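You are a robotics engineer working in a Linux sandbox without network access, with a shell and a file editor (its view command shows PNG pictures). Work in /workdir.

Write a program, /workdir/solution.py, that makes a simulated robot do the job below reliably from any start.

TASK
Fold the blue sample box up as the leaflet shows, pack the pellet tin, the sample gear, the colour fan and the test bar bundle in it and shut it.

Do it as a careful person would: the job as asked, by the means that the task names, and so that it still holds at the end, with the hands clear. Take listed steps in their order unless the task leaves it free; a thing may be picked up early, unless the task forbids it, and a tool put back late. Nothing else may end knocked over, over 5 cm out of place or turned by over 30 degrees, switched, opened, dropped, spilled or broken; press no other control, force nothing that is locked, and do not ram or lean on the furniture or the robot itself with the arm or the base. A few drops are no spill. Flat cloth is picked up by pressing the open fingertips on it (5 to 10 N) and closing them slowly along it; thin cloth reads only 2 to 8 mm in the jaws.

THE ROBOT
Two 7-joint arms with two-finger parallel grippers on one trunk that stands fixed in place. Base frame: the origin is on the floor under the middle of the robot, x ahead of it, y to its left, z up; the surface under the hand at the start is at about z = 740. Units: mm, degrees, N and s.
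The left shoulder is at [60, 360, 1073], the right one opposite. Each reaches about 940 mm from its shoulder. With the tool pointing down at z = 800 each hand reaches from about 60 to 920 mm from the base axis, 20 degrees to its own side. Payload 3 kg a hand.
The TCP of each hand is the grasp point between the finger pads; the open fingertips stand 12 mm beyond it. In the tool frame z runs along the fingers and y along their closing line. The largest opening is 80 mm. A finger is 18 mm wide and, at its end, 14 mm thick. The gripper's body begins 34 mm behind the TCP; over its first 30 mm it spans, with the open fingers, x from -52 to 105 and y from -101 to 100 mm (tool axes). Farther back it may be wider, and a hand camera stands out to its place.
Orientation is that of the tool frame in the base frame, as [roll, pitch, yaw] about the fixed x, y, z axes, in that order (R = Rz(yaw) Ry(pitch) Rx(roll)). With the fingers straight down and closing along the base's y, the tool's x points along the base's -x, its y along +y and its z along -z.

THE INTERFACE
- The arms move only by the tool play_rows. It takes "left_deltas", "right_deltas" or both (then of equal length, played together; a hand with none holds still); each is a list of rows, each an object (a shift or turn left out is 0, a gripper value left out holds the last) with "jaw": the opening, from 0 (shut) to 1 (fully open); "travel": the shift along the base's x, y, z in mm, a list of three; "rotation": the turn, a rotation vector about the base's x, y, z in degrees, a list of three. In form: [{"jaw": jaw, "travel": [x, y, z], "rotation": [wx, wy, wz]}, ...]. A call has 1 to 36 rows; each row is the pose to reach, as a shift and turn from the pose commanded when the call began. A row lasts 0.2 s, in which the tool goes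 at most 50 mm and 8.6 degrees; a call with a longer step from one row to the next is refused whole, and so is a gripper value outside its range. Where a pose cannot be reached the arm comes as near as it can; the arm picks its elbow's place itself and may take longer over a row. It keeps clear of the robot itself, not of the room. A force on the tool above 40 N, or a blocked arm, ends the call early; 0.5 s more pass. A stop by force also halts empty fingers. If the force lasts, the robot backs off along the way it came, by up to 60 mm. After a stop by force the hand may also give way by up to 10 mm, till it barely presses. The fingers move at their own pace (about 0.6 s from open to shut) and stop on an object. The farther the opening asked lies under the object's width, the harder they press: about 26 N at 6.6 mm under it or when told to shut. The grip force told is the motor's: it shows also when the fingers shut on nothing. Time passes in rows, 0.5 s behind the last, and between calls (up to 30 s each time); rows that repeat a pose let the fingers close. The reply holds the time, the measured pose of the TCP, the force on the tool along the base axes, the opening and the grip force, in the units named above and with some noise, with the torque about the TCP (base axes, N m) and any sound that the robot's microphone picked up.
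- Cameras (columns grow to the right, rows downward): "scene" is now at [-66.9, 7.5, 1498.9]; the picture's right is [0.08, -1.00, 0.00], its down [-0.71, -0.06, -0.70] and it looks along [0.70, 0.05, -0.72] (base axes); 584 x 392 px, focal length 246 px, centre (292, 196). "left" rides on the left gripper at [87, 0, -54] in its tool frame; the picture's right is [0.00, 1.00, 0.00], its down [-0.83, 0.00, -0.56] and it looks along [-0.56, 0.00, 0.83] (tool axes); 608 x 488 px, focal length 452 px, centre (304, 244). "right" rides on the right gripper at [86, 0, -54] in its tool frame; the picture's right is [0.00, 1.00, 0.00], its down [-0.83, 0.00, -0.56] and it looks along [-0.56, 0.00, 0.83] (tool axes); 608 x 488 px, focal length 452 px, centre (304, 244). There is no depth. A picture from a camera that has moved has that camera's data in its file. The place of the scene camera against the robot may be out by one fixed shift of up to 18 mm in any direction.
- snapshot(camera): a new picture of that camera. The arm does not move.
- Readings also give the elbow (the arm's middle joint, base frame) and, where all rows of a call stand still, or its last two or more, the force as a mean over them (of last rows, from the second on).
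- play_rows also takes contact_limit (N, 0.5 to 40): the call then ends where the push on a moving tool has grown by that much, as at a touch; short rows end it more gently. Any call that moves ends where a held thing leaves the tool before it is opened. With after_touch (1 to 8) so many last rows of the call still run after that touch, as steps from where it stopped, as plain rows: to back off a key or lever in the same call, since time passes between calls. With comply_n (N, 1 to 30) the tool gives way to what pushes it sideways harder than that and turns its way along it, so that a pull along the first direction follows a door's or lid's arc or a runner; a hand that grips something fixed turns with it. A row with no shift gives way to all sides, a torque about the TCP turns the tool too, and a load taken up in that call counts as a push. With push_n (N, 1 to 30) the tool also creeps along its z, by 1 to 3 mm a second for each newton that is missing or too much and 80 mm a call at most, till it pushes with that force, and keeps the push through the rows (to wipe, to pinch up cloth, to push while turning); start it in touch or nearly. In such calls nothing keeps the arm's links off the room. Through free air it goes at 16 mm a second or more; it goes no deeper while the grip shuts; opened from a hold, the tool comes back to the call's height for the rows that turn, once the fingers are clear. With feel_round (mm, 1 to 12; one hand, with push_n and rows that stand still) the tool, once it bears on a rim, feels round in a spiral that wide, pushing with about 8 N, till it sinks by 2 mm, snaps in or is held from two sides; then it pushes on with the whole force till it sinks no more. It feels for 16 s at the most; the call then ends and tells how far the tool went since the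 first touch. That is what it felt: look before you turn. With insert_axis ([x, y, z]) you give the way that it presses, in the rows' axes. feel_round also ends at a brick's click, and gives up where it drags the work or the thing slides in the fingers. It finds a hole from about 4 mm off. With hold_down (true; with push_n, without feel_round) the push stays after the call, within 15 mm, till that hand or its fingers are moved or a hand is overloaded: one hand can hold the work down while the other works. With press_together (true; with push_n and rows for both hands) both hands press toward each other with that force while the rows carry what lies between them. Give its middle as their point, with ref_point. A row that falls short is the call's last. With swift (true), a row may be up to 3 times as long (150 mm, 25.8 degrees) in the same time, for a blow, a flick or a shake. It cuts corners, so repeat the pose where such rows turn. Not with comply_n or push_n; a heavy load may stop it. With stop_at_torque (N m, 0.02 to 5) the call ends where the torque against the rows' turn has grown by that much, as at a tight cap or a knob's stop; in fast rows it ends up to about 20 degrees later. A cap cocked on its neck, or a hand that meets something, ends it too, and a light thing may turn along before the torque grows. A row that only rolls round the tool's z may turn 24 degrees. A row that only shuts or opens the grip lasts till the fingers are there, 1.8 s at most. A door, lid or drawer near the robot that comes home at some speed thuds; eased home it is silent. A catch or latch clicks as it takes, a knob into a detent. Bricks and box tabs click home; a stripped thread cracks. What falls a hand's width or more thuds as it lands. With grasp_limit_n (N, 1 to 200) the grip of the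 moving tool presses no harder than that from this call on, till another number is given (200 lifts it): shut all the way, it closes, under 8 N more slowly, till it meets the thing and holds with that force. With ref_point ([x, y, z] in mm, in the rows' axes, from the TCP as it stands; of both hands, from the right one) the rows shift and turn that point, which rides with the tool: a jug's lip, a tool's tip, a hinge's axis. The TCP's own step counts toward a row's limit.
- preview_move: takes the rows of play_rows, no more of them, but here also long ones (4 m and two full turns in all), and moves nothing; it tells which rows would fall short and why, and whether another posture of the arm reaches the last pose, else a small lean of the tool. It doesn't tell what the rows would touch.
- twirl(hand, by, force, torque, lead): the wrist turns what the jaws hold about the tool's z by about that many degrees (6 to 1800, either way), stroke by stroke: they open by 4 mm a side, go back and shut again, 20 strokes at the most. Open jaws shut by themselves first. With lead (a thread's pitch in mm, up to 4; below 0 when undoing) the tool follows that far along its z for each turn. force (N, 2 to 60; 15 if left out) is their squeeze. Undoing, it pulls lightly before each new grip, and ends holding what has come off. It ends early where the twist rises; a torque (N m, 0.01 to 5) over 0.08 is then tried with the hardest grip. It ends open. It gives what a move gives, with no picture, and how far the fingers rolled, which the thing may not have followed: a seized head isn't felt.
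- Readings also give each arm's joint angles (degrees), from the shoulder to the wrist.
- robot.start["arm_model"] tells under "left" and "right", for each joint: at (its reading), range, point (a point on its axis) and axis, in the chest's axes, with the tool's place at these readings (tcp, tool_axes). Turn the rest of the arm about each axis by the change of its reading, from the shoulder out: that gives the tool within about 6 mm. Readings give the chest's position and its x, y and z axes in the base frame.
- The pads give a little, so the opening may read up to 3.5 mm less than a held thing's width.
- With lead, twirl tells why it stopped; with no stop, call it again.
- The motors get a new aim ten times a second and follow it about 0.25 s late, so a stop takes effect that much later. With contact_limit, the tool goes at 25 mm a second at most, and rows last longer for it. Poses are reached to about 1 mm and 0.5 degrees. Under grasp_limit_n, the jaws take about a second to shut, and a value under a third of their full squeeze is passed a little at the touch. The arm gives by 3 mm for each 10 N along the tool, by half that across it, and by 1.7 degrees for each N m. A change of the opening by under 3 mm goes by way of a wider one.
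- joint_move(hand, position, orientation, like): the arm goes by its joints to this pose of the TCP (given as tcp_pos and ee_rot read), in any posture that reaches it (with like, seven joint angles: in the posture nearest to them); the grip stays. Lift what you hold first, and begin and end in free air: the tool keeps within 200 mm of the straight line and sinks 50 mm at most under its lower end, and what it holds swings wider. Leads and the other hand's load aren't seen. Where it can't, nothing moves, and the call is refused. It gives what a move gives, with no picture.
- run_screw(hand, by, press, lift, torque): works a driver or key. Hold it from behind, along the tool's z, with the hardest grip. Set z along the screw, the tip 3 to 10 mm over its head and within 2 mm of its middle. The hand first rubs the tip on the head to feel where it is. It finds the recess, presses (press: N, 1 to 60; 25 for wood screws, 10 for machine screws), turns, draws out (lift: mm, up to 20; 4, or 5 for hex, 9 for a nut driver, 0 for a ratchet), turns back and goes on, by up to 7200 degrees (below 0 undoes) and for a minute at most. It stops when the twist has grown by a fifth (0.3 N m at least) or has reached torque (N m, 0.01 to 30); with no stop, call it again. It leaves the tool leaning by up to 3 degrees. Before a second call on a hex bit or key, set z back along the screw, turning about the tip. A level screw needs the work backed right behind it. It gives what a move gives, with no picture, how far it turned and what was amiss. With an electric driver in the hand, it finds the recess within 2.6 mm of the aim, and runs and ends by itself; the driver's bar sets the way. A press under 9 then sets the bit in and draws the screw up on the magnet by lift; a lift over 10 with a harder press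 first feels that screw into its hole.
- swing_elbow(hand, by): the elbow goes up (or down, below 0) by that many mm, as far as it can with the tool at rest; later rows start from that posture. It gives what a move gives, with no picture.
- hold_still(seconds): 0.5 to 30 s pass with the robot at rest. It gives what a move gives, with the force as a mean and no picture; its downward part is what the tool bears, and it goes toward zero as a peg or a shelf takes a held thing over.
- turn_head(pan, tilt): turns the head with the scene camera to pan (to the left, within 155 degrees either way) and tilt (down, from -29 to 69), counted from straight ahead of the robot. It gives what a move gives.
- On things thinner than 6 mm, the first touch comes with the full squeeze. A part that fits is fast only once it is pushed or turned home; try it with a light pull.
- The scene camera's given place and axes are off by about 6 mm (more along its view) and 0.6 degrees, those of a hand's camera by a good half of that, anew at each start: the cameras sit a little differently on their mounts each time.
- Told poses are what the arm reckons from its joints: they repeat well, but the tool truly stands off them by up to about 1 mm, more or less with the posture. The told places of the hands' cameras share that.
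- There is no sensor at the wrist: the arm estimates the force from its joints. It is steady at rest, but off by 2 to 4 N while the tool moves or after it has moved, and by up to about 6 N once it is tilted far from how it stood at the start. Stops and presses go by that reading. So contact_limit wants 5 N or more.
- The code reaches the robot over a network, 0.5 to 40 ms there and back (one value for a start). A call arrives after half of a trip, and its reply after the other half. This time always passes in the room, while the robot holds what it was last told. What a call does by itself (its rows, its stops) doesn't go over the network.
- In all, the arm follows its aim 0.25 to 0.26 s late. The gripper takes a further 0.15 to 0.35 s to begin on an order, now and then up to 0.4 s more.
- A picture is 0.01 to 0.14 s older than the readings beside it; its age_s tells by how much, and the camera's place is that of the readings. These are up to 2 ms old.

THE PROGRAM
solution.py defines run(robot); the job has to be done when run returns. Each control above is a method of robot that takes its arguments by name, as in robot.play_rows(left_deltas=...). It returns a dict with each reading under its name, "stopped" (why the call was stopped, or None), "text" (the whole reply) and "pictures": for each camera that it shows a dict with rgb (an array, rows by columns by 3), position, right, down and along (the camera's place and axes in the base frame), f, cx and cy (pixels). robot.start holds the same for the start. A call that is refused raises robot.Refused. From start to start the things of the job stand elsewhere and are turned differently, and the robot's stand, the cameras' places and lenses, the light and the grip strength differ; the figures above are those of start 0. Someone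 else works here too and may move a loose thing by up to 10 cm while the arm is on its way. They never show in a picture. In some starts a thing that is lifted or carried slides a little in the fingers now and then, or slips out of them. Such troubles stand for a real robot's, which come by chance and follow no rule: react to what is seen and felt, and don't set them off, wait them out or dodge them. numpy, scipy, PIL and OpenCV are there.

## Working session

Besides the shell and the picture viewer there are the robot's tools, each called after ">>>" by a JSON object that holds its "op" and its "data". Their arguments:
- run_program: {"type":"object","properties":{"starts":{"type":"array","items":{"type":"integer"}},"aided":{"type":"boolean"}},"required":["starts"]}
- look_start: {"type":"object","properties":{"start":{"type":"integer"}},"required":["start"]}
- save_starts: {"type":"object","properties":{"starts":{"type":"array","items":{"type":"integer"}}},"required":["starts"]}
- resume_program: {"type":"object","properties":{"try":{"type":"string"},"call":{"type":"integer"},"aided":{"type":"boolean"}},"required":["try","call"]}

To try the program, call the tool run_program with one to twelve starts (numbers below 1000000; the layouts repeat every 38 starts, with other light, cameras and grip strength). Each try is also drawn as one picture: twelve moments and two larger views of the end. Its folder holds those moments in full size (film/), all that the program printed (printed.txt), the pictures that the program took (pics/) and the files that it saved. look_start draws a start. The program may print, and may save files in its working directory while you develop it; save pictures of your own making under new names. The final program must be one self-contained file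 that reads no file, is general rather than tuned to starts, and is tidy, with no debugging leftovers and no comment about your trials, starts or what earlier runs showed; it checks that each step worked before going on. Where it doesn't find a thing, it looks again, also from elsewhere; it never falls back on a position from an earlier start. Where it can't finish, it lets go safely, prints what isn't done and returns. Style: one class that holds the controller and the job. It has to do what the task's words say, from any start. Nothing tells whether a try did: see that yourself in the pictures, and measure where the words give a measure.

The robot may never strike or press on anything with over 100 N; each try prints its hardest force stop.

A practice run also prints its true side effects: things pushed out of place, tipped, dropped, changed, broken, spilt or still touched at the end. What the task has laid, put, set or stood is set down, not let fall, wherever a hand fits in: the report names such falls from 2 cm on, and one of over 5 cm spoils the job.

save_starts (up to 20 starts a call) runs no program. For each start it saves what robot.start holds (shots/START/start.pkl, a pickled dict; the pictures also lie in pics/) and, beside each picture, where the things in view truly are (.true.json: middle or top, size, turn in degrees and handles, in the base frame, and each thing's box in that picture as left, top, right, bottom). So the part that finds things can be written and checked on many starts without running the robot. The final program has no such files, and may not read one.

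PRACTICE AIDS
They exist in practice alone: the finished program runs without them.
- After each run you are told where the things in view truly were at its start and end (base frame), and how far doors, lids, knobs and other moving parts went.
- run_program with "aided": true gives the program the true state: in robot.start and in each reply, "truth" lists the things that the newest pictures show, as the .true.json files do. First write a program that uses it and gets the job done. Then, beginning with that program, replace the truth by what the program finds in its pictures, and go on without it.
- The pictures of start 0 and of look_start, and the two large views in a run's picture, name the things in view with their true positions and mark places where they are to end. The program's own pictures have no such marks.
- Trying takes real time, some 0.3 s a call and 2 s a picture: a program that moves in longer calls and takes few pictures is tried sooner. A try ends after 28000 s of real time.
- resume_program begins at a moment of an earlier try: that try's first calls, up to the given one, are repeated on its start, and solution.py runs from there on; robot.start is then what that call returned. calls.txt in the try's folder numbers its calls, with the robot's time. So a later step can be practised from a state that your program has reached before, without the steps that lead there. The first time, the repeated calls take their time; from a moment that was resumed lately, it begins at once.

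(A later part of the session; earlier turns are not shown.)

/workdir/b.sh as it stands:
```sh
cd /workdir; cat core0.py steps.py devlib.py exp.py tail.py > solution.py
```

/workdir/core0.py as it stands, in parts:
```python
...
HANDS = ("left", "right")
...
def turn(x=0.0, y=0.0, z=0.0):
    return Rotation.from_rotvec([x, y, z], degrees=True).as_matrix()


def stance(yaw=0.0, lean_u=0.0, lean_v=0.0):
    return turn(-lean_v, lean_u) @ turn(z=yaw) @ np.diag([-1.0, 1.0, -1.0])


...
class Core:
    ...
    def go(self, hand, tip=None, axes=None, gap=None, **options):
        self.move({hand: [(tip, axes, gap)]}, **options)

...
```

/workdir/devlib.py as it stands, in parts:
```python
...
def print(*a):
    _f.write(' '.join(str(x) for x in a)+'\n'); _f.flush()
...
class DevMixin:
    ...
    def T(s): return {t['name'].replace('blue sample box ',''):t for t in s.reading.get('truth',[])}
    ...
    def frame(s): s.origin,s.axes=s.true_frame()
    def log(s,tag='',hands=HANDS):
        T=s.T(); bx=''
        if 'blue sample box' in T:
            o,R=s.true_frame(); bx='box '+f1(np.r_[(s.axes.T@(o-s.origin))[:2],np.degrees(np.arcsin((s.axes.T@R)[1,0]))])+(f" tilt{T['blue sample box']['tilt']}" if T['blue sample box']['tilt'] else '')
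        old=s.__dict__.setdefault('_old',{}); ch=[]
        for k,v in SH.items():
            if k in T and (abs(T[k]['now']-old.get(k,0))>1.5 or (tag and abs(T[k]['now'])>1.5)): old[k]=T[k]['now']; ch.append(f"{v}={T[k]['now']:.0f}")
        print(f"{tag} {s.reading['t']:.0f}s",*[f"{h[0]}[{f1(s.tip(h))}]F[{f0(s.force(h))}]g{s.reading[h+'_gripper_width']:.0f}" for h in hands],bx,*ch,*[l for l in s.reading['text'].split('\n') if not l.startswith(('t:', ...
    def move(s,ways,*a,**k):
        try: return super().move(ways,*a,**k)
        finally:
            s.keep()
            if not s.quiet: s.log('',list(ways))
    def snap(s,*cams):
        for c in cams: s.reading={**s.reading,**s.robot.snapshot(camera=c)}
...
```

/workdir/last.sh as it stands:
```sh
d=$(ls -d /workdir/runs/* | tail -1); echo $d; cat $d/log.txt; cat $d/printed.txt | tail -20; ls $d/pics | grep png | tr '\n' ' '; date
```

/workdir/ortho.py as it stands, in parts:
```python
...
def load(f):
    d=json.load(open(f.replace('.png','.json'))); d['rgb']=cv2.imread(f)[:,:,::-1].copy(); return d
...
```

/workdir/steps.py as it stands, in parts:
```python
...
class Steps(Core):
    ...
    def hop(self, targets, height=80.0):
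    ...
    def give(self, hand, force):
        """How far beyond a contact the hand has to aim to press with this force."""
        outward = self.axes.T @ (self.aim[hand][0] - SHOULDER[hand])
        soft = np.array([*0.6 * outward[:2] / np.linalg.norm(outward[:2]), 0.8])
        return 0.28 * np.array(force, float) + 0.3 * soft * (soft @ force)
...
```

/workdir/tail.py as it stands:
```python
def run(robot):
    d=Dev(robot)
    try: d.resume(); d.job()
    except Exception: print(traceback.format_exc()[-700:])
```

>>> {"op": "run_program", "data": {"starts": [15,5,11,16], "aided": true}}

```text
start 15: the program ran to its end; ended at 82 s after 67 calls; force stops 1, the hardest at 40 N; side effects: none; picture: runs/055_start15/film.png
truly, at the start (base frame, mm): blue sample box middle [615.0, 31.0, 741.0], turned 10.0 degrees; pellet tin middle [620.0, -359.0, 749.0], turned -129.0 degrees; blue sample box inside top [615.0, 33.0, 743.0], turned 10.0 degrees; sample gear middle [423.0, -176.0, 748.0], turned 40.0 degrees; colour fan middle [458.0, 485.0, 748.0], turned 161.0 degrees; test bar bundle middle [678.0, 521.0, 748.0], turned 92.0 degrees; blue sample box lid flap middle [562.0, 348.0, 741.0], turned to 0.0 degrees (shut 90.0, open 0.0); blue sample box lid middle [579.0, 247.0, 741.0], turned to 0.0 degrees (shut 90.0, open 0.0); blue sample box right lid wing middle [684.0, 268.0, 741.0], turned to 0.0 degrees (shut 90.0, open 0.0); blue sample box left front ear middle [519.0, -99.0, 741.0], turned to -0.0 degrees (shut 90.0, open 0.0); blue sample box left lid wing middle [473.0, 233.0, 741.0], turned to 0.0 degrees (shut 90.0, open 0.0); blue sample box wall top middle [639.0, -108.0, 741.0], turned to -0.0 degrees (shut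 90.0, open 0.0); blue sample box front wall middle [634.0, -80.0, 741.0], turned to -0.0 degrees (shut 90.0, open 0.0); blue sample box inner wall middle [644.0, -136.0, 741.0], turned to -0.0 degrees (shut 90.0, open 0.0); blue sample box left side middle [500.0, 12.0, 741.0], turned to 0.0 degrees (shut 90.0, open 0.0); blue sample box back wall middle [597.0, 142.0, 741.0], turned to -0.0 degrees (shut 90.0, open 0.0)
truly, at the end (base frame, mm): blue sample box middle [627.0, 41.0, 742.0], turned 7.0 degrees; pellet tin middle [620.0, -359.0, 749.0], turned -129.0 degrees; blue sample box inside top [626.0, 42.0, 743.0], turned 7.0 degrees; sample gear middle [423.0, -176.0, 748.0], turned 40.0 degrees; colour fan middle [458.0, 485.0, 748.0], turned 161.0 degrees; test bar bundle middle [678.0, 521.0, 748.0], turned 92.0 degrees; blue sample box lid middle [600.0, 258.0, 741.0], turned to 0.0 degrees (shut 90.0, open 0.0); blue sample box inner wall middle [647.0, -128.0, 742.0], turned to -0.0 degrees (shut 90.0, open 0.0); blue sample box wall top middle [644.0, -99.0, 742.0], turned to -0.0 degrees (shut 90.0, open 0.0); blue sample box lid flap middle [588.0, 360.0, 742.0], turned to 0.0 degrees (shut 90.0, open 0.0); blue sample box front wall middle [640.0, -71.0, 742.0], turned to 0.0 degrees (shut 90.0, open 0.0); blue sample box left lid wing middle [494.0, 249.0, 742.0], turned to 0.1 degrees (shut 90.0, open 0.0); blue sample box right lid wing middle [706.0, 274.0, 742.0], turned to 0.1 degrees (shut 90.0, open 0.0); blue sample box back wall middle [613.0, 152.0, 741.0], turned to -0.0 degrees (shut 90.0, open 0.0); blue sample box left front ear middle [524.0, -85.0, 742.0], turned to 0.0 degrees (shut 90.0, open 0.0); blue sample box right front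 ear middle [756.0, -57.0, 742.0], turned to 0.1 degrees (shut 90.0, open 0.0)
truly, parts that move: blue sample box lid flap turns from 90 (shut) to 0 (open) degrees: 0 at the start, 0 to 0 on the way, 0 at the end; blue sample box lid turns from 90 (shut) to 0 (open) degrees: 0 at the start, 0 to 0 on the way, 0 at the end; blue sample box right lid wing turns from 90 (shut) to 0 (open) degrees: 0 at the start, 0 to 0.1 on the way, 0.1 at the end; blue sample box left front ear turns from 90 (shut) to 0 (open) degrees: -0 at the start, -0 to -0 on the way, 0 at the end; blue sample box left lid wing turns from 90 (shut) to 0 (open) degrees: 0 at the start, 0 to 0.1 on the way, 0.1 at the end; blue sample box wall top turns from 90 (shut) to 0 (open) degrees: -0 at the start, -0 to -0 on the way, -0 at the end; blue sample box front wall turns from 90 (shut) to 0 (open) degrees: -0 at the start, -0 to -0 on the way, 0 at the end; blue sample box inner wall turns from 90 (shut) to 0 (open) degrees: -0 at the start, -0 to -0 on the way, -0 at the end

start 5: the program ran to its end; ended at 78 s after 62 calls; force stops 0; side effects: none; picture: runs/055_start5/film.png
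truly, at the start (base frame, mm): blue sample box middle [676.0, 49.0, 741.0], turned 12.0 degrees; pellet tin middle [772.0, -245.0, 749.0], turned -164.0 degrees; blue sample box inside top [675.0, 51.0, 743.0], turned 12.0 degrees; sample gear middle [666.0, -222.0, 748.0], turned 27.0 degrees; colour fan middle [768.0, 486.0, 748.0], turned 109.0 degrees; test bar bundle middle [836.0, 597.0, 748.0], turned 138.0 degrees; blue sample box inner wall middle [711.0, -117.0, 741.0], turned to -0.0 degrees (shut 90.0, open 0.0); blue sample box wall top middle [705.0, -89.0, 741.0], turned to -0.0 degrees (shut 90.0, open 0.0); blue sample box left front ear middle [584.0, -85.0, 741.0], turned to -0.0 degrees (shut 90.0, open 0.0); blue sample box front wall middle [699.0, -60.0, 741.0], turned to -0.0 degrees (shut 90.0, open 0.0); blue sample box left side middle [561.0, 25.0, 741.0], turned to 0.0 degrees (shut 90.0, open 0.0); blue sample box right front ear middle [813.0, -37.0, 741.0], turned to -0.0 degrees (shut 90.0, open 0.0); blue sample box right side middle [790.0, 74.0, 741.0], turned to 0.0 degrees (shut 90.0, open 0.0); blue sample box left back ear middle [538.0, 135.0, 741.0], turned to 0.0 degrees (shut 90.0, open 0.0); blue sample box back wall middle [652.0, 159.0, 741.0], turned to -0.0 degrees (shut 90.0, open 0.0)
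truly, at the end (base frame, mm): blue sample box middle [678.0, 93.0, 741.0], turned 8.0 degrees; pellet tin middle [772.0, -245.0, 749.0], turned -164.0 degrees; blue sample box inside top [678.0, 95.0, 743.0], turned 8.0 degrees; sample gear middle [666.0, -222.0, 748.0], turned 27.0 degrees; colour fan middle [768.0, 486.0, 748.0], turned 109.0 degrees; test bar bundle middle [836.0, 597.0, 748.0], turned 138.0 degrees; blue sample box lid middle [646.0, 310.0, 741.0], turned to 0.0 degrees (shut 90.0, open 0.0); blue sample box inner wall middle [703.0, -75.0, 742.0], turned to 0.0 degrees (shut 90.0, open 0.0); blue sample box wall top middle [699.0, -47.0, 742.0], turned to 0.0 degrees (shut 90.0, open 0.0); blue sample box lid flap middle [631.0, 411.0, 742.0], turned to 0.0 degrees (shut 90.0, open 0.0); blue sample box front wall middle [695.0, -18.0, 742.0], turned to 0.0 degrees (shut 90.0, open 0.0); blue sample box left lid wing middle [540.0, 297.0, 742.0], turned to 0.0 degrees (shut 90.0, open 0.0); blue sample box right lid wing middle [751.0, 329.0, 742.0], turned to 0.0 degrees (shut 90.0, open 0.0); blue sample box back wall middle [662.0, 204.0, 741.0], turned to -0.0 degrees (shut 90.0, open 0.0); blue sample box left front ear middle [579.0, -35.0, 742.0], turned to 0.1 degrees (shut 90.0, open 0.0); blue sample box right front ear middle [810.0, -1.0, 742.0], turned to 0.0 degrees (shut 90.0, open 0.0)
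truly, parts that move: blue sample box inner wall turns from 90 (shut) to 0 (open) degrees: -0 at the start, -0 to -0 on the way, 0 at the end; blue sample box wall top turns from 90 (shut) to 0 (open) degrees: -0 at the start, -0 to -0 on the way, 0 at the end; blue sample box left front ear turns from 90 (shut) to 0 (open) degrees: -0 at the start, -0 to 0.1 on the way, 0.1 at the end; blue sample box front wall turns from 90 (shut) to 0 (open) degrees: -0 at the start, -0 to -0 on the way, 0 at the end; blue sample box left side turns from 90 (shut) to 0 (open) degrees: 0 at the start, 0 to 0.2 on the way, 0.2 at the end; blue sample box right front ear turns from 90 (shut) to 0 (open) degrees: -0 at the start, -0 to -0 on the way, 0 at the end; blue sample box right side turns from 90 (shut) to 0 (open) degrees: 0 at the start, 0 to 0.1 on the way, 0.1 at the end; blue sample box left back ear turns from 90 (shut) to 0 (open) degrees: 0 at the start, 0 to 0 on the way, 0 at the end

start 11: the program ran to its end; ended at 78 s after 63 calls; force stops 1, the hardest at 40 N; side effects: none; picture: runs/055_start11/film.png
truly, at the start (base frame, mm): blue sample box middle [584.0, 9.0, 741.0], turned 31.0 degrees; pellet tin middle [445.0, -248.0, 749.0], turned 164.0 degrees; blue sample box inside top [583.0, 10.0, 743.0], turned 31.0 degrees; sample gear middle [767.0, -270.0, 748.0], turned 157.0 degrees; colour fan middle [509.0, 440.0, 748.0], turned -145.0 degrees; test bar bundle middle [769.0, 454.0, 748.0], turned -90.0 degrees; blue sample box left front ear middle [541.0, -148.0, 741.0], turned to -0.0 degrees (shut 90.0, open 0.0); blue sample box inner wall middle [671.0, -137.0, 741.0], turned to 0.0 degrees (shut 90.0, open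 0.0); blue sample box wall top middle [656.0, -112.0, 741.0], turned to -0.0 degrees (shut 90.0, open 0.0); blue sample box front wall middle [641.0, -88.0, 741.0], turned to -0.0 degrees (shut 90.0, open 0.0); blue sample box right lid wing middle [562.0, 255.0, 741.0], turned to 0.0 degrees (shut 90.0, open 0.0); blue sample box lid middle [472.0, 197.0, 741.0], turned to 0.0 degrees (shut 90.0, open 0.0); blue sample box lid flap middle [419.0, 285.0, 741.0], turned to 0.0 degrees (shut 90.0, open 0.0); blue sample box left side middle [483.0, -51.0, 741.0], turned to -0.0 degrees (shut 90.0, open 0.0); blue sample box right back ear middle [627.0, 165.0, 741.0], turned to 0.0 degrees (shut 90.0, open 0.0); blue sample box back wall middle [527.0, 105.0, 741.0], turned to 0.0 degrees (shut 90.0, open 0.0)
truly, at the end (base frame, mm): blue sample box middle [532.0, 91.0, 741.0], turned 27.0 degrees; pellet tin middle [445.0, -248.0, 749.0], turned 164.0 degrees; blue sample box inside top [531.0, 93.0, 743.0], turned 27.0 degrees; sample gear middle [767.0, -270.0, 748.0], turned 157.0 degrees; colour fan middle [509.0, 440.0, 748.0], turned -145.0 degrees; blue sample box lid middle [431.0, 286.0, 741.0], turned to -0.0 degrees (shut 90.0, open 0.0); blue sample box inner wall middle [610.0, -59.0, 742.0], turned to 0.0 degrees (shut 90.0, open 0.0); blue sample box wall top middle [597.0, -34.0, 742.0], turned to 0.0 degrees (shut 90.0, open 0.0); blue sample box lid flap middle [384.0, 377.0, 741.0], turned to 0.0 degrees (shut 90.0, open 0.0); blue sample box front wall middle [584.0, -8.0, 742.0], turned to 0.0 degrees (shut 90.0, open 0.0); blue sample box left lid wing middle [335.0, 240.0, 742.0], turned to 0.0 degrees (shut 90.0, open 0.0); blue sample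 box right lid wing middle [525.0, 338.0, 742.0], turned to 0.0 degrees (shut 90.0, open 0.0); blue sample box back wall middle [481.0, 191.0, 741.0], turned to 0.0 degrees (shut 90.0, open 0.0); blue sample box left front ear middle [480.0, -62.0, 742.0], turned to 0.0 degrees (shut 90.0, open 0.0); blue sample box right front ear middle [688.0, 45.0, 742.0], turned to 0.0 degrees (shut 90.0, open 0.0); blue sample box left back ear middle [377.0, 137.0, 742.0], turned to 0.0 degrees (shut 90.0, open 0.0)
truly, parts that move: blue sample box left front ear turns from 90 (shut) to 0 (open) degrees: -0 at the start, -0 to -0 on the way, 0 at the end; blue sample box inner wall turns from 90 (shut) to 0 (open) degrees: 0 at the start, 0 to 0 on the way, 0 at the end; blue sample box wall top turns from 90 (shut) to 0 (open) degrees: -0 at the start, -0 to -0 on the way, 0 at the end; blue sample box front wall turns from 90 (shut) to 0 (open) degrees: -0 at the start, -0 to -0 on the way, 0 at the end; blue sample box right lid wing turns from 90 (shut) to 0 (open) degrees: 0 at the start, 0 to 0 on the way, 0 at the end; blue sample box lid turns from 90 (shut) to 0 (open) degrees: 0 at the start, 0 to 0 on the way, -0 at the end; blue sample box lid flap turns from 90 (shut) to 0 (open) degrees: 0 at the start, 0 to 0 on the way, 0 at the end; blue sample box left side turns from 90 (shut) to 0 (open) degrees: -0 at the start, -0 to 0.2 on the way, 0.2 at the end

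start 16: the program ran to its end; ended at 79 s after 63 calls; force stops 2, the hardest at 40 N; side effects: sb box is still touched; picture: runs/055_start16/film.png
truly, at the start (base frame, mm): blue sample box middle [503.0, 162.0, 741.0], turned -6.0 degrees; pellet tin middle [439.0, -263.0, 749.0], turned -120.0 degrees; blue sample box inside top [503.0, 164.0, 743.0], turned -6.0 degrees; sample gear middle [527.0, -122.0, 748.0], turned -50.0 degrees; colour fan middle [692.0, 517.0, 748.0], turned 134.0 degrees; test bar bundle middle [574.0, 603.0, 748.0], turned -99.0 degrees; blue sample box right front ear middle [607.0, 37.0, 741.0], turned to -0.0 degrees (shut 90.0, open 0.0); blue sample box inner wall middle [484.0, -6.0, 741.0], turned to -0.0 degrees (shut 90.0, open 0.0); blue sample box wall top middle [487.0, 22.0, 741.0], turned to -0.0 degrees (shut 90.0, open 0.0); blue sample box front wall middle [490.0, 51.0, 741.0], turned to -0.0 degrees (shut 90.0, open 0.0); blue sample box right side middle [619.0, 149.0, 741.0], turned to 0.0 degrees (shut 90.0, open 0.0); blue sample box left lid wing middle [421.0, 395.0, 741.0], turned to 0.0 degrees (shut 90.0, open 0.0); leaflet middle [823.0, 201.0, 873.0], turned -90.0 degrees; blue sample box left back ear middle [399.0, 286.0, 741.0], turned to 0.0 degrees (shut 90.0, open 0.0); blue sample box lid middle [527.0, 380.0, 741.0], turned to 0.0 degrees (shut 90.0, open 0.0); blue sample box lid flap middle [539.0, 482.0, 741.0], turned to 0.0 degrees (shut 90.0, open 0.0)
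truly, at the end (base frame, mm): blue sample box middle [518.0, 185.0, 741.0], turned -12.0 degrees; pellet tin middle [439.0, -263.0, 749.0], turned -120.0 degrees; blue sample box inside top [518.0, 187.0, 743.0], turned -12.0 degrees; sample gear middle [527.0, -122.0, 748.0], turned -50.0 degrees; colour fan middle [692.0, 517.0, 748.0], turned 134.0 degrees; test bar bundle middle [574.0, 603.0, 748.0], turned -99.0 degrees; blue sample box front wall middle [495.0, 75.0, 742.0], turned to 0.1 degrees (shut 90.0, open 0.0); blue sample box wall top middle [489.0, 47.0, 742.0], turned to 0.0 degrees (shut 90.0, open 0.0); blue sample box inner wall middle [484.0, 19.0, 742.0], turned to 0.0 degrees (shut 90.0, open 0.0); blue sample box left front ear middle [381.0, 99.0, 742.0], turned to 0.1 degrees (shut 90.0, open 0.0); blue sample box right front ear middle [610.0, 52.0, 742.0], turned to 0.1 degrees (shut 90.0, open 0.0); blue sample box left side middle [403.0, 209.0, 742.0], turned to 0.1 degrees (shut 90.0, open 0.0); blue sample box right side middle [633.0, 162.0, 742.0], turned to 0.2 degrees (shut 90.0, open 0.0); blue sample box back wall middle [540.0, 295.0, 741.0], turned to 0.0 degrees (shut 90.0, open 0.0); blue sample box left back ear middle [425.0, 318.0, 742.0], turned to 0.0 degrees (shut 90.0, open 0.0); blue sample box right back ear middle [655.0, 271.0, 742.0], turned to 0.3 degrees (shut 90.0, open 0.0)
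truly, parts that move: blue sample box right front ear turns from 90 (shut) to 0 (open) degrees: -0 at the start, -0 to 0.1 on the way, 0.1 at the end; blue sample box inner wall turns from 90 (shut) to 0 (open) degrees: -0 at the start, -0 to -0 on the way, 0 at the end; blue sample box wall top turns from 90 (shut) to 0 (open) degrees: -0 at the start, -0 to -0 on the way, 0 at the end; blue sample box front wall turns from 90 (shut) to 0 (open) degrees: -0 at the start, -0 to 0.1 on the way, 0.1 at the end; blue sample box right side turns from 90 (shut) to 0 (open) degrees: 0 at the start, 0 to 0.2 on the way, 0.2 at the end; blue sample box left lid wing turns from 90 (shut) to 0 (open) degrees: 0 at the start, 0 to 0 on the way, 0 at the end; blue sample box left back ear turns from 90 (shut) to 0 (open) degrees: 0 at the start, 0 to 0 on the way, 0 at the end; blue sample box lid turns from 90 (shut) to 0 (open) degrees: 0 at the start, 0 to 0 on the way, -0 at the end
```

```bash
cd /workdir; for s in 15 5 11 16; do echo == $s; grep -B4 -A1 -E "DRAGGED" runs/055_start$s/log.txt | grep -v '^--' | cut -c1-170; tail -4 runs/055_start$s/log.txt | cut -c1-200; done
```

```text
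== 15
 44s r[-0.4,-69.3,44.3]F[-2,1,-2]g80 box -0.1,-0.1,0.0
 45s r[0.4,-69.3,9.1]F[-0,1,-1]g80 box -0.1,-0.1,0.0
 47s r[0.2,-69.1,6.0]F[-1,2,11]g80 box 0.2,-0.1,0.0
 48s r[-8.1,-70.8,6.2]F[3,-1,10]g80 box -2.6,1.3,-1.9
DRAGGED 48s l[47.2,286.1,230.2]F[1,-1,1]g80 r[-8.1,-70.8,6.2]F[3,-1,10]g80 box -2.6,1.3,-1.9
 49s r[-8.1,-70.9,6.4]F[0,1,1]g80 box -2.6,1.3,-1.9
 55s r[0.2,-69.0,10.3]F[-1,0,-1]g80 box -0.1,0.0,0.0
 56s r[0.1,-68.7,6.2]F[-2,0,9]g80 box -0.1,0.0,0.0
 58s r[-3.8,-48.1,6.2]F[-1,1,1]g80 box -1.3,15.4,-0.6 stopped in row 5 (right hand): the force on the tool passed its limit at 40 N (the readings are from after the stop)
stopped in row 5 (right hand): the force on the tool passed its limit at 40 N (the readings are from after the stop); the commanded pose is now the measured one
DRAGGED 58s l[-6.8,288.6,230.3]F[1,0,0]g80 r[-3.8,-48.1,6.2]F[-1,1,1]g80 box -1.3,15.4,-0.6 stopped in row 5 (right hand): the force on the tool passed its limit at 40 N 
 61s l[0.1,290.2,230.1]F[-1,-1,1]g80 r[0.4,-149.5,230.0]F[-1,1,0]g80 box -1.2,15.4,-0.6
 63s r[-1.0,-69.0,44.5]F[-1,-0,-0]g80 box -0.0,-0.0,0.0
 64s r[0.9,-69.8,9.5]F[1,0,-0]g80 box -0.0,-0.0,0.0
 66s r[0.6,-69.2,6.0]F[-1,2,10]g80 box -0.1,0.1,0.1
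 68s r[19.9,-128.7,4.6]F[-2,5,8]g80 box 12.6,-54.9,0.2
DRAGGED 68s l[-1.9,274.3,230.4]F[0,0,0]g80 r[19.9,-128.7,4.6]F[-2,5,8]g80 box 12.6,-54.9,0.2
 69s r[21.0,-129.5,4.6]F[-1,-0,1]g80 box 13.0,-55.9,0.1
 75s r[-0.3,-69.1,6.0]F[-1,1,9]g80 box 0.3,0.6,0.1
 78s r[-0.4,-1.1,6.1]F[-1,-5,12]g80 box 3.8,47.5,-0.4
 79s r[-0.9,-1.0,6.3]F[-1,-1,2]g80 box 3.3,47.8,-0.3
 82s r[-0.1,-149.8,230.7]F[0,-0,0]g80 l[0.2,289.8,229.9]F[-1,-0,2]g80 box 3.4,47.8,-0.2
== 5
 38s r[-0.6,-69.0,44.2]F[-1,-0,0]g80 box 0.1,0.1,-0.1
 39s r[-0.4,-69.5,9.7]F[-1,1,0]g80 box 0.1,0.1,-0.1
 40s r[-0.0,-69.3,6.2]F[-2,0,8]g80 box 0.3,0.1,0.0
 42s r[-7.7,-71.1,6.4]F[2,-2,10]g79 box -2.3,1.5,-1.8
DRAGGED 42s l[60.3,283.6,230.2]F[1,0,0]g80 r[-7.7,-71.1,6.4]F[2,-2,10]g79 box -2.3,1.5,-1.8
 43s r[-8.2,-70.9,6.6]F[-2,0,2]g80 box -2.3,1.7,-2.0
 48s r[-0.3,-69.7,44.1]F[-1,-0,1]g80 box 0.1,0.1,-0.0
 49s r[0.2,-69.6,9.4]F[-1,-1,1]g80 box 0.1,0.1,-0.0
 50s r[0.0,-69.5,5.8]F[-3,-2,12]g80 box 0.1,0.1,-0.0
 53s r[-13.6,-12.1,6.3]F[1,-4,9]g80 box -5.1,44.2,-1.2
DRAGGED 53s l[-8.0,288.7,229.8]F[2,1,-1]g80 r[-13.6,-12.1,6.3]F[1,-4,9]g80 box -5.1,44.2,-1.2
 54s r[-13.5,-11.8,6.5]F[0,0,-1]g80 box -5.1,44.4,-1.1
 59s r[-0.3,-69.6,44.2]F[-2,-0,1]g80 box 0.1,-0.0,0.0
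 60s r[0.3,-69.2,10.3]F[-1,-0,0]g80 box 0.1,-0.0,0.0
 62s r[0.5,-69.2,6.2]F[-2,-1,9]g80 box 0.2,-0.0,0.1
 64s r[20.0,-127.8,4.8]F[-2,5,9]g80 box 14.2,-54.5,0.3
DRAGGED 64s l[-0.3,245.3,230.3]F[1,-1,0]g80 r[20.0,-127.8,4.8]F[-2,5,9]g80 box 14.2,-54.5,0.3
 65s r[19.9,-127.9,5.0]F[-0,2,2]g80 box 14.3,-54.6,0.2
 72s r[-0.1,-69.1,6.2]F[-1,1,10]g80 box 0.1,0.1,-0.0
 74s r[0.8,-1.5,6.1]F[-0,-4,9]g80 box 3.4,51.9,-0.5
 75s r[0.8,-1.3,6.3]F[-2,-1,2]g80 box 3.6,52.1,-0.6
 78s r[-0.6,-150.1,230.4]F[1,1,2]g80 l[0.3,289.9,229.5]F[1,1,-1]g80 box 3.4,52.1,-0.5
== 11
 39s r[0.2,-68.9,44.4]F[-1,-1,2]g80 box 0.1,-0.0,-0.0
 41s r[0.3,-69.5,9.3]F[-1,-2,3]g80 box 0.1,-0.0,-0.0
 42s r[-0.5,-69.4,5.8]F[-2,-1,14]g80 box 0.1,-0.0,-0.0
 44s r[-8.4,-70.9,5.8]F[4,-2,12]g79 box -3.7,1.9,-1.6
DRAGGED 44s l[148.5,248.8,230.2]F[0,-0,0]g80 r[-8.4,-70.9,5.8]F[4,-2,12]g79 box -3.7,1.9,-1.6
 44s r[-8.4,-70.9,6.0]F[-0,0,5]g80 box -4.1,2.2,-1.6
 50s r[0.5,-70.1,44.2]F[-0,-3,1]g80 box -0.0,-0.1,0.0
 51s r[-0.3,-69.2,9.2]F[0,-2,1]g80 box -0.0,-0.1,0.0
 52s r[-0.1,-69.2,5.9]F[-1,-2,10]g80 box -0.0,-0.1,0.0
 55s r[-14.2,-11.4,5.8]F[1,-6,12]g80 box -5.7,45.6,-1.3
DRAGGED 55s l[-4.3,287.5,229.7]F[-1,1,1]g80 r[-14.2,-11.4,5.8]F[1,-6,12]g80 box -5.7,45.6,-1.3
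 56s r[-14.6,-10.5,6.3]F[1,-3,1]g80 box -5.7,45.8,-1.4
 62s r[-0.5,-69.3,10.3]F[-1,-1,3]g80 box 0.1,0.1,-0.0
 64s r[-0.4,-69.3,5.8]F[-3,-1,12]g80 box 0.1,0.1,-0.0
 64s r[1.5,-73.1,5.0]F[-1,-2,2]g80 box 0.6,-0.6,0.1 stopped in row 3 (right hand): the force on the tool passed its limit at 40 N (the readings are from after the stop); 
stopped in row 3 (right hand): the force on the tool passed its limit at 40 N (the readings are from after the stop); the commanded pose is now the measured one
DRAGGED 64s l[0.5,244.0,230.4]F[-0,-0,2]g80 r[1.5,-73.1,5.0]F[-1,-2,2]g80 box 0.6,-0.6,0.1 stopped in row 3 (right hand): the force on the tool passed its limit at 40 N (
 67s l[-0.2,290.1,230.2]F[-1,-2,-1]g80 r[-0.4,-149.3,230.4]F[-0,-2,1]g80 box 0.4,-0.6,0.2
 71s r[0.0,-69.4,5.9]F[1,-2,12]g80 box 0.1,0.0,-0.0
 74s r[0.5,-1.9,5.9]F[-0,-7,13]g80 box 3.5,49.3,-0.5
 75s r[0.4,-1.5,6.2]F[1,-2,3]g80 box 3.2,49.8,-0.4
 78s r[-0.5,-150.7,230.7]F[1,-2,1]g80 l[-0.1,290.4,230.2]F[-0,-1,1]g80 box 3.2,49.7,-0.5
== 16
 43s r[-0.0,-69.3,44.4]F[-0,-0,0]g80 box 0.0,-0.0,0.0
 44s r[0.0,-68.9,9.9]F[-0,2,-1]g80 box 0.0,-0.0,0.0
 46s r[-0.6,-69.2,6.0]F[-2,0,9]g80 box 0.4,0.1,-0.1
 47s r[-8.3,-69.2,5.7]F[3,1,9]g80 box -0.0,1.2,-3.8
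DRAGGED 47s l[-32.1,288.4,230.3]F[0,-0,-0]g80 r[-8.3,-69.2,5.7]F[3,1,9]g80 box -0.0,1.2,-3.8
 48s r[-8.6,-69.3,5.9]F[1,3,1]g80 box 0.0,1.0,-4.1
 55s r[0.5,-68.6,9.4]F[0,1,-1]g80 box -0.2,-0.1,0.1
 56s r[0.8,-69.1,5.7]F[-1,-1,12]g80 box -0.2,-0.1,0.1
 58s r[-11.2,-22.0,6.1]F[2,1,1]g80 box -5.1,37.7,-1.4 stopped in row 8 (right hand): the force on the tool passed its limit at 40 N (the readings are from after the stop)
stopped in row 8 (right hand): the force on the tool passed its limit at 40 N (the readings are from after the stop); the commanded pose is now the measured one
DRAGGED 58s l[-20.3,288.3,230.2]F[-0,1,0]g80 r[-11.2,-22.0,6.1]F[2,1,1]g80 box -5.1,37.7,-1.4 stopped in row 8 (right hand): the force on the tool passed its limit at 40 
 61s l[-0.1,289.3,229.5]F[-1,0,-0]g80 r[0.9,-150.6,230.0]F[-1,3,0]g80 box -5.3,37.7,-1.3
 64s r[-0.6,-68.9,44.0]F[-0,1,-1]g80 box 0.2,0.0,-0.1
 65s r[-0.1,-69.4,9.6]F[1,1,-0]g80 box 0.2,0.0,-0.1
 66s r[0.3,-68.9,6.0]F[-2,1,8]g80 box 0.2,0.0,-0.1
 69s r[20.0,-128.6,4.2]F[-1,5,7]g80 box 14.7,-54.9,0.0
DRAGGED 69s l[-0.3,251.9,229.9]F[1,-0,1]g80 r[20.0,-128.6,4.2]F[-1,5,7]g80 box 14.7,-54.9,0.0
 70s r[20.3,-128.9,4.5]F[2,1,0]g80 box 14.7,-55.1,0.1
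  File "solution.py", line 92, in play
    raise Trouble(stopped)
<run_path>.Trouble: stopped in row 9 (right hand): the force on the tool passed its limit at 40 N (the readings are from after the stop); the commanded pose is now the measured one
```

```bash
cd /workdir && cp exp.py exp_data.py && cat > exp.py <<'EOF'
class Dev(DevMixin,Steps):
    def job(s):
        s.quiet=True
        s.move({'left':[([400,360,478],stance(),80)],'right':[([400,-360,478],stance(),80)]},dwell=1)
        s.snap('scene'); s.frame()
        A=stance(0)
        sg=1
        for f,sp in ((4,8),(4,20),(4,80),(10,8),(10,20),(2,20)):
          for du,dv,dy in ((-20*sg,25*sg,0),(0,0,-8*sg)):
            s.frame()
            spot=np.array([0,30,3])
            s.hop({'right':(spot+[0,0,4],A,80)},height=8)
            s.go('right',spot+s.give('right',[0,0,-f]),speed=12,dwell=1)
            R=turn(z=dy)
            try: s.move({'right':[(spot+np.array([du,dv,0])*k/n+s.give('right',[0,0,-f]),turn(z=dy*k/n)@A) for n in [int(np.ceil(max(np.hypot(du,dv),abs(dy)*2)/sp*5))] for k in range(1,n+1)]},dwell=2)
            except Trouble as e: print('STOP')
            s.log(f'DRAG f{f} v{sp} {du,dv,dy}',['right'])
          sg=-sg
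        s.frame()
        s.hop({'right':([101,-159,60],A,0)})
        for du,dv,dy in ((-25,-40,0),(-25,40,0),(-35,0,-6)):
            s.frame()
            P={'right':np.array([101,-159,1.]),'left':np.array([97,311,1.])}
            s.hop({h:(P[h]+[0,0,5],A,0) for h in HANDS},height=40)
            s.move({h:[(P[h],)] for h in HANDS},speed=12,dwell=1)
            R=turn(z=dy)
            try: s.move({h:[(R@P[h]+[du,dv,0],R@A)] for h in HANDS},speed=40,dwell=2)
            except Trouble as e: print('STOP')
            s.log(f'RAKE {du,dv,dy}')
        s.snap('left','right')
        s.hop({h:(P[h]+[0,0,100],A,0) for h in HANDS},height=100)
EOF
./b.sh
```

```text
(no output)
```

>>> {"op": "run_program", "data": {"starts": [15], "aided": true}}

```text
start 15: the program ran to its end; ended at 95 s after 55 calls; force stops 0; side effects: none; picture: runs/056_start15/film.png
truly, at the start (base frame, mm): blue sample box middle [615.0, 31.0, 741.0], turned 10.0 degrees; pellet tin middle [620.0, -359.0, 749.0], turned -129.0 degrees; blue sample box inside top [615.0, 33.0, 743.0], turned 10.0 degrees; sample gear middle [423.0, -176.0, 748.0], turned 40.0 degrees; colour fan middle [458.0, 485.0, 748.0], turned 161.0 degrees; test bar bundle middle [678.0, 521.0, 748.0], turned 92.0 degrees; blue sample box lid flap middle [562.0, 348.0, 741.0], turned to 0.0 degrees (shut 90.0, open 0.0); blue sample box lid middle [579.0, 247.0, 741.0], turned to 0.0 degrees (shut 90.0, open 0.0); blue sample box right lid wing middle [684.0, 268.0, 741.0], turned to 0.0 degrees (shut 90.0, open 0.0); blue sample box left front ear middle [519.0, -99.0, 741.0], turned to -0.0 degrees (shut 90.0, open 0.0); blue sample box left lid wing middle [473.0, 233.0, 741.0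], turned to 0.0 degrees (shut 90.0, open 0.0); blue sample box wall top middle [639.0, -108.0, 741.0], turned to -0.0 degrees (shut 90.0, open 0.0); blue sample box front wall middle [634.0, -80.0, 741.0], turned to -0.0 degrees (shut 90.0, open 0.0); blue sample box inner wall middle [644.0, -136.0, 741.0], turned to -0.0 degrees (shut 90.0, open 0.0); blue sample box left side middle [500.0, 12.0, 741.0], turned to 0.0 degrees (shut 90.0, open 0.0); blue sample box back wall middle [597.0, 142.0, 741.0], turned to -0.0 degrees (shut 90.0, open 0.0)
truly, at the end (base frame, mm): blue sample box middle [543.0, 29.0, 742.0], turned 4.0 degrees; pellet tin middle [620.0, -359.0, 749.0], turned -129.0 degrees; blue sample box inside top [543.0, 30.0, 743.0], turned 4.0 degrees; sample gear middle [423.0, -176.0, 748.0], turned 40.0 degrees; colour fan middle [458.0, 485.0, 748.0], turned 161.0 degrees; test bar bundle middle [678.0, 521.0, 748.0], turned 92.0 degrees; blue sample box right front ear middle [667.0, -76.0, 742.0], turned to 0.1 degrees (shut 90.0, open 0.0); blue sample box right lid wing middle [636.0, 257.0, 742.0], turned to 0.0 degrees (shut 90.0, open 0.0); blue sample box lid flap middle [523.0, 350.0, 742.0], turned to 0.1 degrees (shut 90.0, open 0.0); blue sample box lid middle [529.0, 247.0, 741.0], turned to -0.0 degrees (shut 90.0, open 0.0); blue sample box wall top middle [552.0, -112.0, 741.0], turned to -0.0 degrees (shut 90.0, open 0.0); blue sample box inner wall middle [553.0, -141.0, 742.0], turned to 0.1 degrees (shut 90.0, open 0.0); blue sample box right side middle [660.0, 36.0, 742.0], turned to 0.0 degrees (shut 90.0, open 0.0); blue sample box front wall middle [550.0, -84.0, 742.0], turned to -0.0 degrees (shut 90.0, open 0.0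); blue sample box right back ear middle [653.0, 147.0, 742.0], turned to 0.1 degrees (shut 90.0, open 0.0); blue sample box left lid wing middle [422.0, 244.0, 742.0], turned to 0.0 degrees (shut 90.0, open 0.0)
truly, parts that move: blue sample box lid flap turns from 90 (shut) to 0 (open) degrees: 0 at the start, 0 to 0.1 on the way, 0.1 at the end; blue sample box lid turns from 90 (shut) to 0 (open) degrees: 0 at the start, 0 to 0 on the way, -0 at the end; blue sample box right lid wing turns from 90 (shut) to 0 (open) degrees: 0 at the start, 0 to 0 on the way, 0 at the end; blue sample box left front ear turns from 90 (shut) to 0 (open) degrees: -0 at the start, -0 to -0 on the way, 0 at the end; blue sample box left lid wing turns from 90 (shut) to 0 (open) degrees: 0 at the start, 0 to 0 on the way, 0 at the end; blue sample box wall top turns from 90 (shut) to 0 (open) degrees: -0 at the start, -0 to -0 on the way, -0 at the end; blue sample box front wall turns from 90 (shut) to 0 (open) degrees: -0 at the start, -0 to -0 on the way, -0 at the end; blue sample box inner wall turns from 90 (shut) to 0 (open) degrees: -0 at the start, -0 to 0.1 on the way, 0.1 at the end
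```

```bash
cd /workdir && ./last.sh | cut -c1-200
```

```text
/workdir/runs/056_start15
DRAG f4 v8 (-20, 25, 0) 14s r[-19.5,54.9,3.6]F[1,-2,6]g80 box -9.2,10.8,9.3
DRAG f4 v8 (0, 0, -8) 19s r[0.1,30.2,3.4]F[-2,-1,5]g80 box -0.9,0.3,-0.4
DRAG f4 v20 (20, -25, 0) 25s r[19.8,5.7,3.1]F[-4,3,8]g80 box 13.1,-10.2,0.2
DRAG f4 v20 (0, 0, 8) 29s r[-0.4,30.2,3.3]F[-1,1,4]g80 box 0.1,-0.9,0.4
DRAG f4 v80 (-20, 25, 0) 33s r[-20.0,54.5,3.5]F[0,-2,6]g80 box -6.3,8.9,-0.3
DRAG f4 v80 (0, 0, -8) 37s r[-0.1,29.8,3.5]F[-0,0,5]g80 box -1.4,0.6,-0.3
DRAG f10 v8 (20, -25, 0) 45s r[17.9,6.4,3.4]F[-5,4,9]g80 box 15.2,-12.7,0.4
DRAG f10 v8 (0, 0, 8) 52s r[-0.9,30.9,3.4]F[-1,-0,8]g80 box 0.5,0.1,0.2
DRAG f10 v20 (-20, 25, 0) 58s r[-19.1,54.2,3.1]F[0,-3,9]g80 box -12.4,12.8,-0.4
DRAG f10 v20 (0, 0, -8) 64s r[0.1,30.1,3.3]F[-1,1,9]g80 box -0.6,0.4,-0.4
DRAG f2 v20 (20, -25, 0) 70s r[19.1,5.5,3.4]F[-3,0,3]g80 box 5.6,-4.0,0.1
DRAG f2 v20 (0, 0, 8) 74s r[-0.2,29.9,3.5]F[-1,1,2]g80 box -0.5,-0.1,0.3
RAKE (-25, -40, 0) 84s l[71.4,270.5,1.6]F[2,0,1]g0 r[76.3,-199.2,1.2]F[-1,0,-1]g0 box -22.2,-37.6,0.3
RAKE (-25, 40, 0) 88s l[71.9,350.5,0.3]F[1,-1,1]g0 r[75.5,-119.2,1.2]F[-0,-1,-1]g0 box -21.9,36.9,-0.0
RAKE (-35, 0, -6) 93s l[94.4,299.2,0.8]F[-0,0,0]g0 r[48.9,-169.4,1.4]F[-0,1,-0]g0 box -31.7,3.0,-5.8
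000_left.png 000_right.png 000_scene.png 002_scene.png 067_left.png 068_right.png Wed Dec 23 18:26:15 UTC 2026
```

```bash
cd /workdir && cat > looks.py <<'EOF'
import pickle,glob,numpy as np,cv2,sys
def L(run): return pickle.load(open(glob.glob(f'/workdir/runs/{run}/looks.pkl')[0],'rb'))
def sheet(ims,cols,scale=1,out='/workdir/pics/m.png'):
    ims=[cv2.resize(np.ascontiguousarray(i),None,fx=scale,fy=scale,interpolation=cv2.INTER_AREA if scale<1 else cv2.INTER_CUBIC) for i in ims]
    h=max(i.shape[0] for i in ims);w=max(i.shape[1] for i in ims)
    W=np.zeros((h*((len(ims)+cols-1)//cols),w*cols,3),np.uint8)
    for k,i in enumerate(ims): W[k//cols*h:k//cols*h+i.shape[0],k%cols*w:k%cols*w+i.shape[1]]=i if i.ndim==3 else i[...,None]
    cv2.imwrite(out,W[:,:,::-1])
EOF
python -c "
from looks import *
l=L('055_start15'); print([(i,x['tag']) for i,x in enumerate(l)]); print(l[1]['pics']['left'].keys())
ims=[l[1]['pics'][c]['rgb'] for c in('left','scene','right')]+[l[i]['pics'][c]['rgb'] for i in (10,) for c in('left','scene','right')]+[l[11]['pics']['left']['rgb'],l[12]['pics']['right']['rgb'],l[11]['pics']['right']['rgb']]
sheet(ims,3,.8)"
```

```text
[(0, 'start'), (1, 'survey'), (2, 'far colour fan'), (3, 'near colour fan'), (4, 'far test bar bundle'), (5, 'near test bar bundle'), (6, 'far pellet tin'), (7, 'near pellet tin'), (8, 'far sample gear'), (9, 'near sample gear'), (10, 'home'), (11, 'cal'), (12, 'slots'), (13, 'home'), (14, 'slots'), (15, 'home'), (16, 'slots'), (17, 'home')]
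dict_keys(['position', 'right', 'down', 'along', 'f', 'cx', 'cy', 'age_s', 'rgb'])
```

View /workdir/pics/m.png

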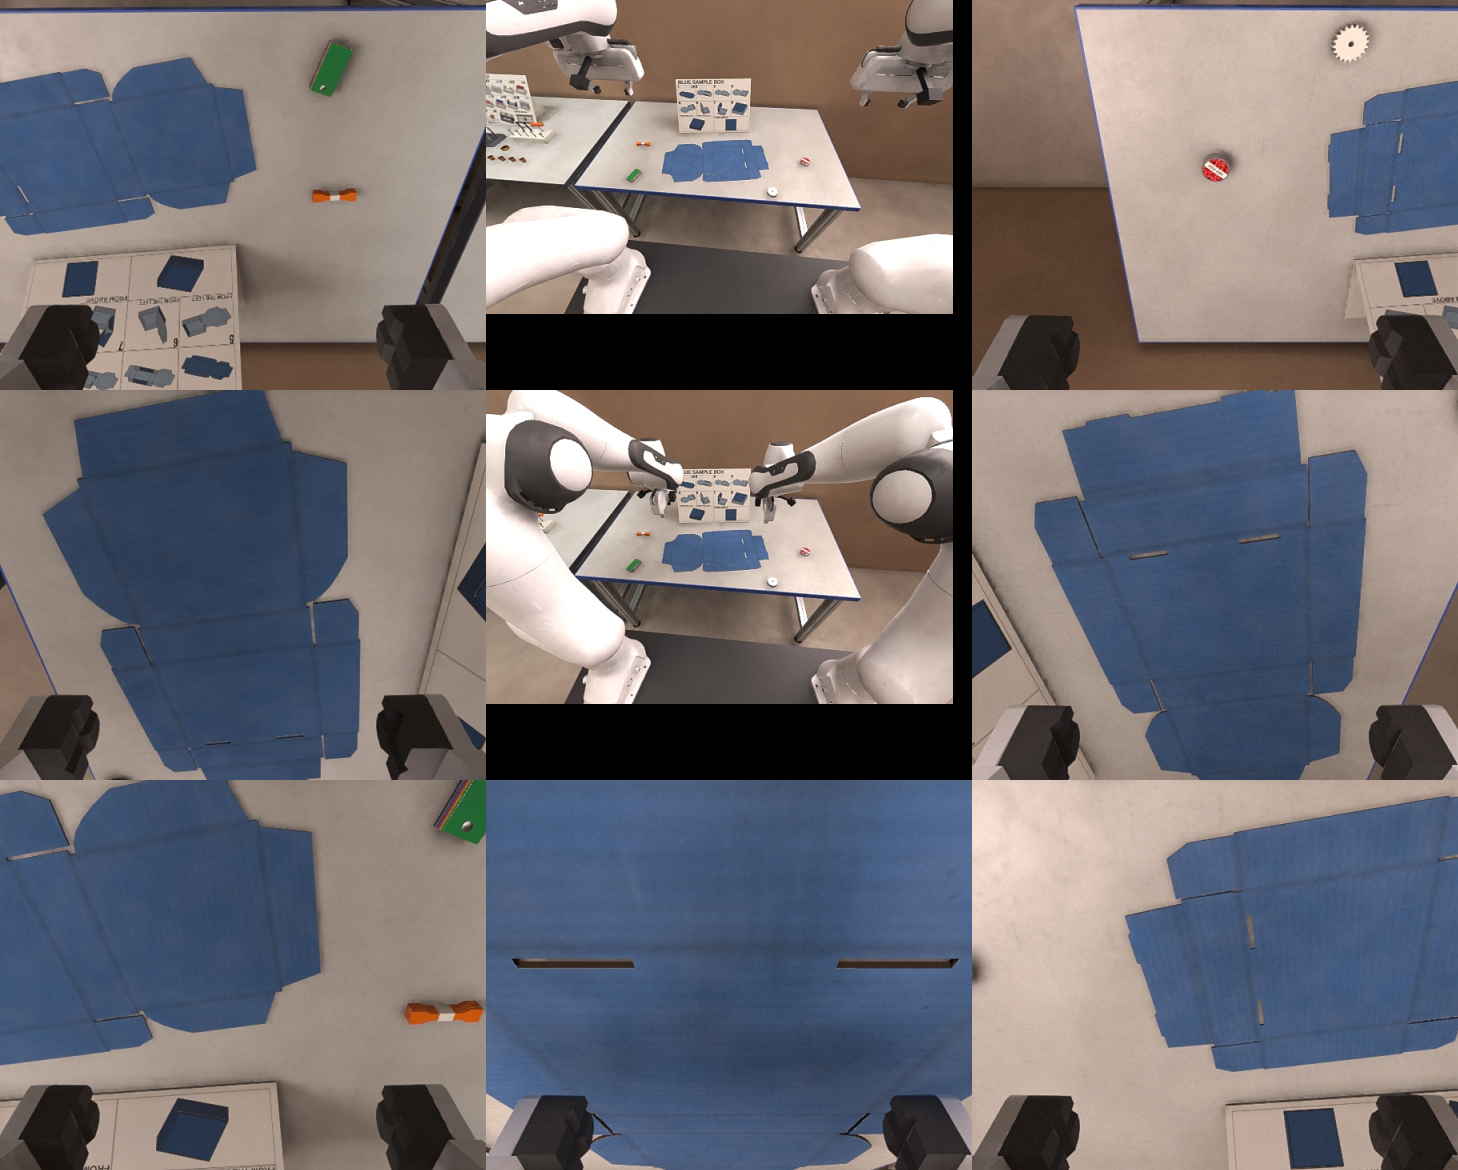

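```bash
cd /workdir && python -c "
from looks import *
from scipy.spatial.transform import Rotation as R
np.set_printoptions(precision=2,suppress=True,linewidth=200)
for s in range(20):
    st=pickle.load(open(f'shots/{s}/start.pkl','rb'));o=[]
    for h in('left','right'):
        A=R.from_euler('xyz',st[h+'_ee_rot'],degrees=True).as_matrix();p=st['pictures'][h]
        o+=[np.round(A.T@(np.array(p['position'])-st[h+'_tcp_pos'])),A.T@p['along'],round((A.T@p['right'])[0],2),round(p['f'])]
    print(s,*o,p['rgb'].shape[:2],np.round(st['chest position']))
ims=[]
for r in (15,5,11,16):
    for x in L(f'055_start{r}'):
        if x['tag'][:3] in('far',): ims.append(list(x['pics'].values())[0]['rgb'])
ims=ims[:12]+[list(x['pics'].values())[0]['rgb'] for x in L('055_start15') if x['tag'][:4]=='near']
sheet(ims,4,.6)"
```

```text
0 [ 86.   1. -54.] [-0.56  0.    0.83] -0.0 452 [ 86.  -0. -54.] [-0.56  0.    0.83] -0.0 452 (488, 608) [  -0.   -0. 1073.]
1 [ 88.   0. -54.] [-0.56 -0.    0.83] -0.0 452 [ 87.   1. -53.] [-0.56 -0.    0.83] 0.0 452 (488, 608) [   0.   -0. 1073.]
2 [ 86.  -1. -54.] [-0.56  0.    0.83] 0.0 452 [ 87.  -1. -54.] [-0.56 -0.    0.83] 0.0 452 (488, 608) [   0.    0. 1073.]
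3 [ 87.   1. -54.] [-0.56  0.    0.83] 0.0 452 [ 86.   1. -53.] [-0.56  0.    0.83] 0.0 452 (488, 608) [  -0.   -0. 1073.]
4 [ 87.   1. -54.] [-0.56 -0.    0.83] 0.0 452 [ 86.   0. -53.] [-0.56  0.    0.83] 0.0 452 (488, 608) [  -0.   -0. 1073.]
5 [ 87.  -1. -54.] [-0.56  0.    0.83] 0.0 452 [ 87.   1. -54.] [-0.56  0.    0.83] 0.0 452 (488, 608) [   0.   -0. 1073.]
6 [ 88.   0. -54.] [-0.56 -0.    0.83] -0.0 452 [ 87.   1. -53.] [-0.56 -0.    0.83] -0.0 452 (488, 608) [  -0.    0. 1073.]
7 [ 86.  -1. -54.] [-0.56 -0.    0.83] -0.0 452 [ 86.  -1. -52.] [-0.56 -0.    0.83] -0.0 452 (488, 608) [  -0.    0. 1073.]
8 [ 86.   1. -54.] [-0.56 -0.    0.83] 0.0 452 [ 86.   0. -54.] [-0.56 -0.    0.83] -0.0 452 (488, 608) [   0.   -0. 1073.]
9 [ 86.  -1. -54.] [-0.56 -0.    0.83] 0.0 452 [ 87.  -1. -54.] [-0.56 -0.    0.83] 0.0 452 (488, 608) [  -0.   -0. 1073.]
10 [ 87.   1. -54.] [-0.56 -0.    0.83] -0.0 452 [ 86.   1. -54.] [-0.56 -0.    0.83] -0.0 452 (488, 608) [  -0.   -0. 1073.]
11 [ 86.   1. -54.] [-0.56  0.    0.83] 0.0 452 [ 86.  -0. -54.] [-0.56  0.    0.83] 0.0 452 (488, 608) [   0.   -0. 1073.]
12 [ 86.   0. -54.] [-0.56 -0.    0.83] -0.0 452 [ 86.  -0. -54.] [-0.56 -0.    0.83] -0.0 452 (488, 608) [   0.    0. 1073.]
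13 [ 88.   0. -54.] [-0.56 -0.    0.83] -0.0 452 [ 87.   0. -53.] [-0.56  0.    0.83] -0.0 452 (488, 608) [  -0.   -0. 1073.]
14 [ 88.   1. -53.] [-0.56  0.    0.83] 0.0 452 [ 86.   0. -53.] [-0.56 -0.    0.83] -0.0 452 (488, 608) [   0.   -0. 1073.]
15 [ 86.  -1. -54.] [-0.56  0.    0.83] 0.0 452 [ 88.  -0. -53.] [-0.56  0.    0.83] 0.0 452 (488, 608) [  -0.    0. 1073.]
16 [ 86.   0. -54.] [-0.56  0.    0.83] 0.0 452 [ 86.  -1. -53.] [-0.56  0.    0.83] -0.0 452 (488, 608) [  -0.   -0. 1073.]
17 [ 87.  -1. -54.] [-0.56  0.    0.83] 0.0 452 [ 87.  -0. -53.] [-0.56  0.    0.83] -0.0 452 (488, 608) [  -0.    0. 1073.]
18 [ 86.  -1. -54.] [-0.56  0.    0.83] -0.0 452 [ 87.  -1. -54.] [-0.56  0.    0.83] 0.0 452 (488, 608) [   0.   -0. 1073.]
19 [ 86.  -1. -54.] [-0.56  0.    0.83] 0.0 452 [ 87.  -1. -54.] [-0.56  0.    0.83] 0.0 452 (488, 608) [  -0.   -0. 1073.]
```

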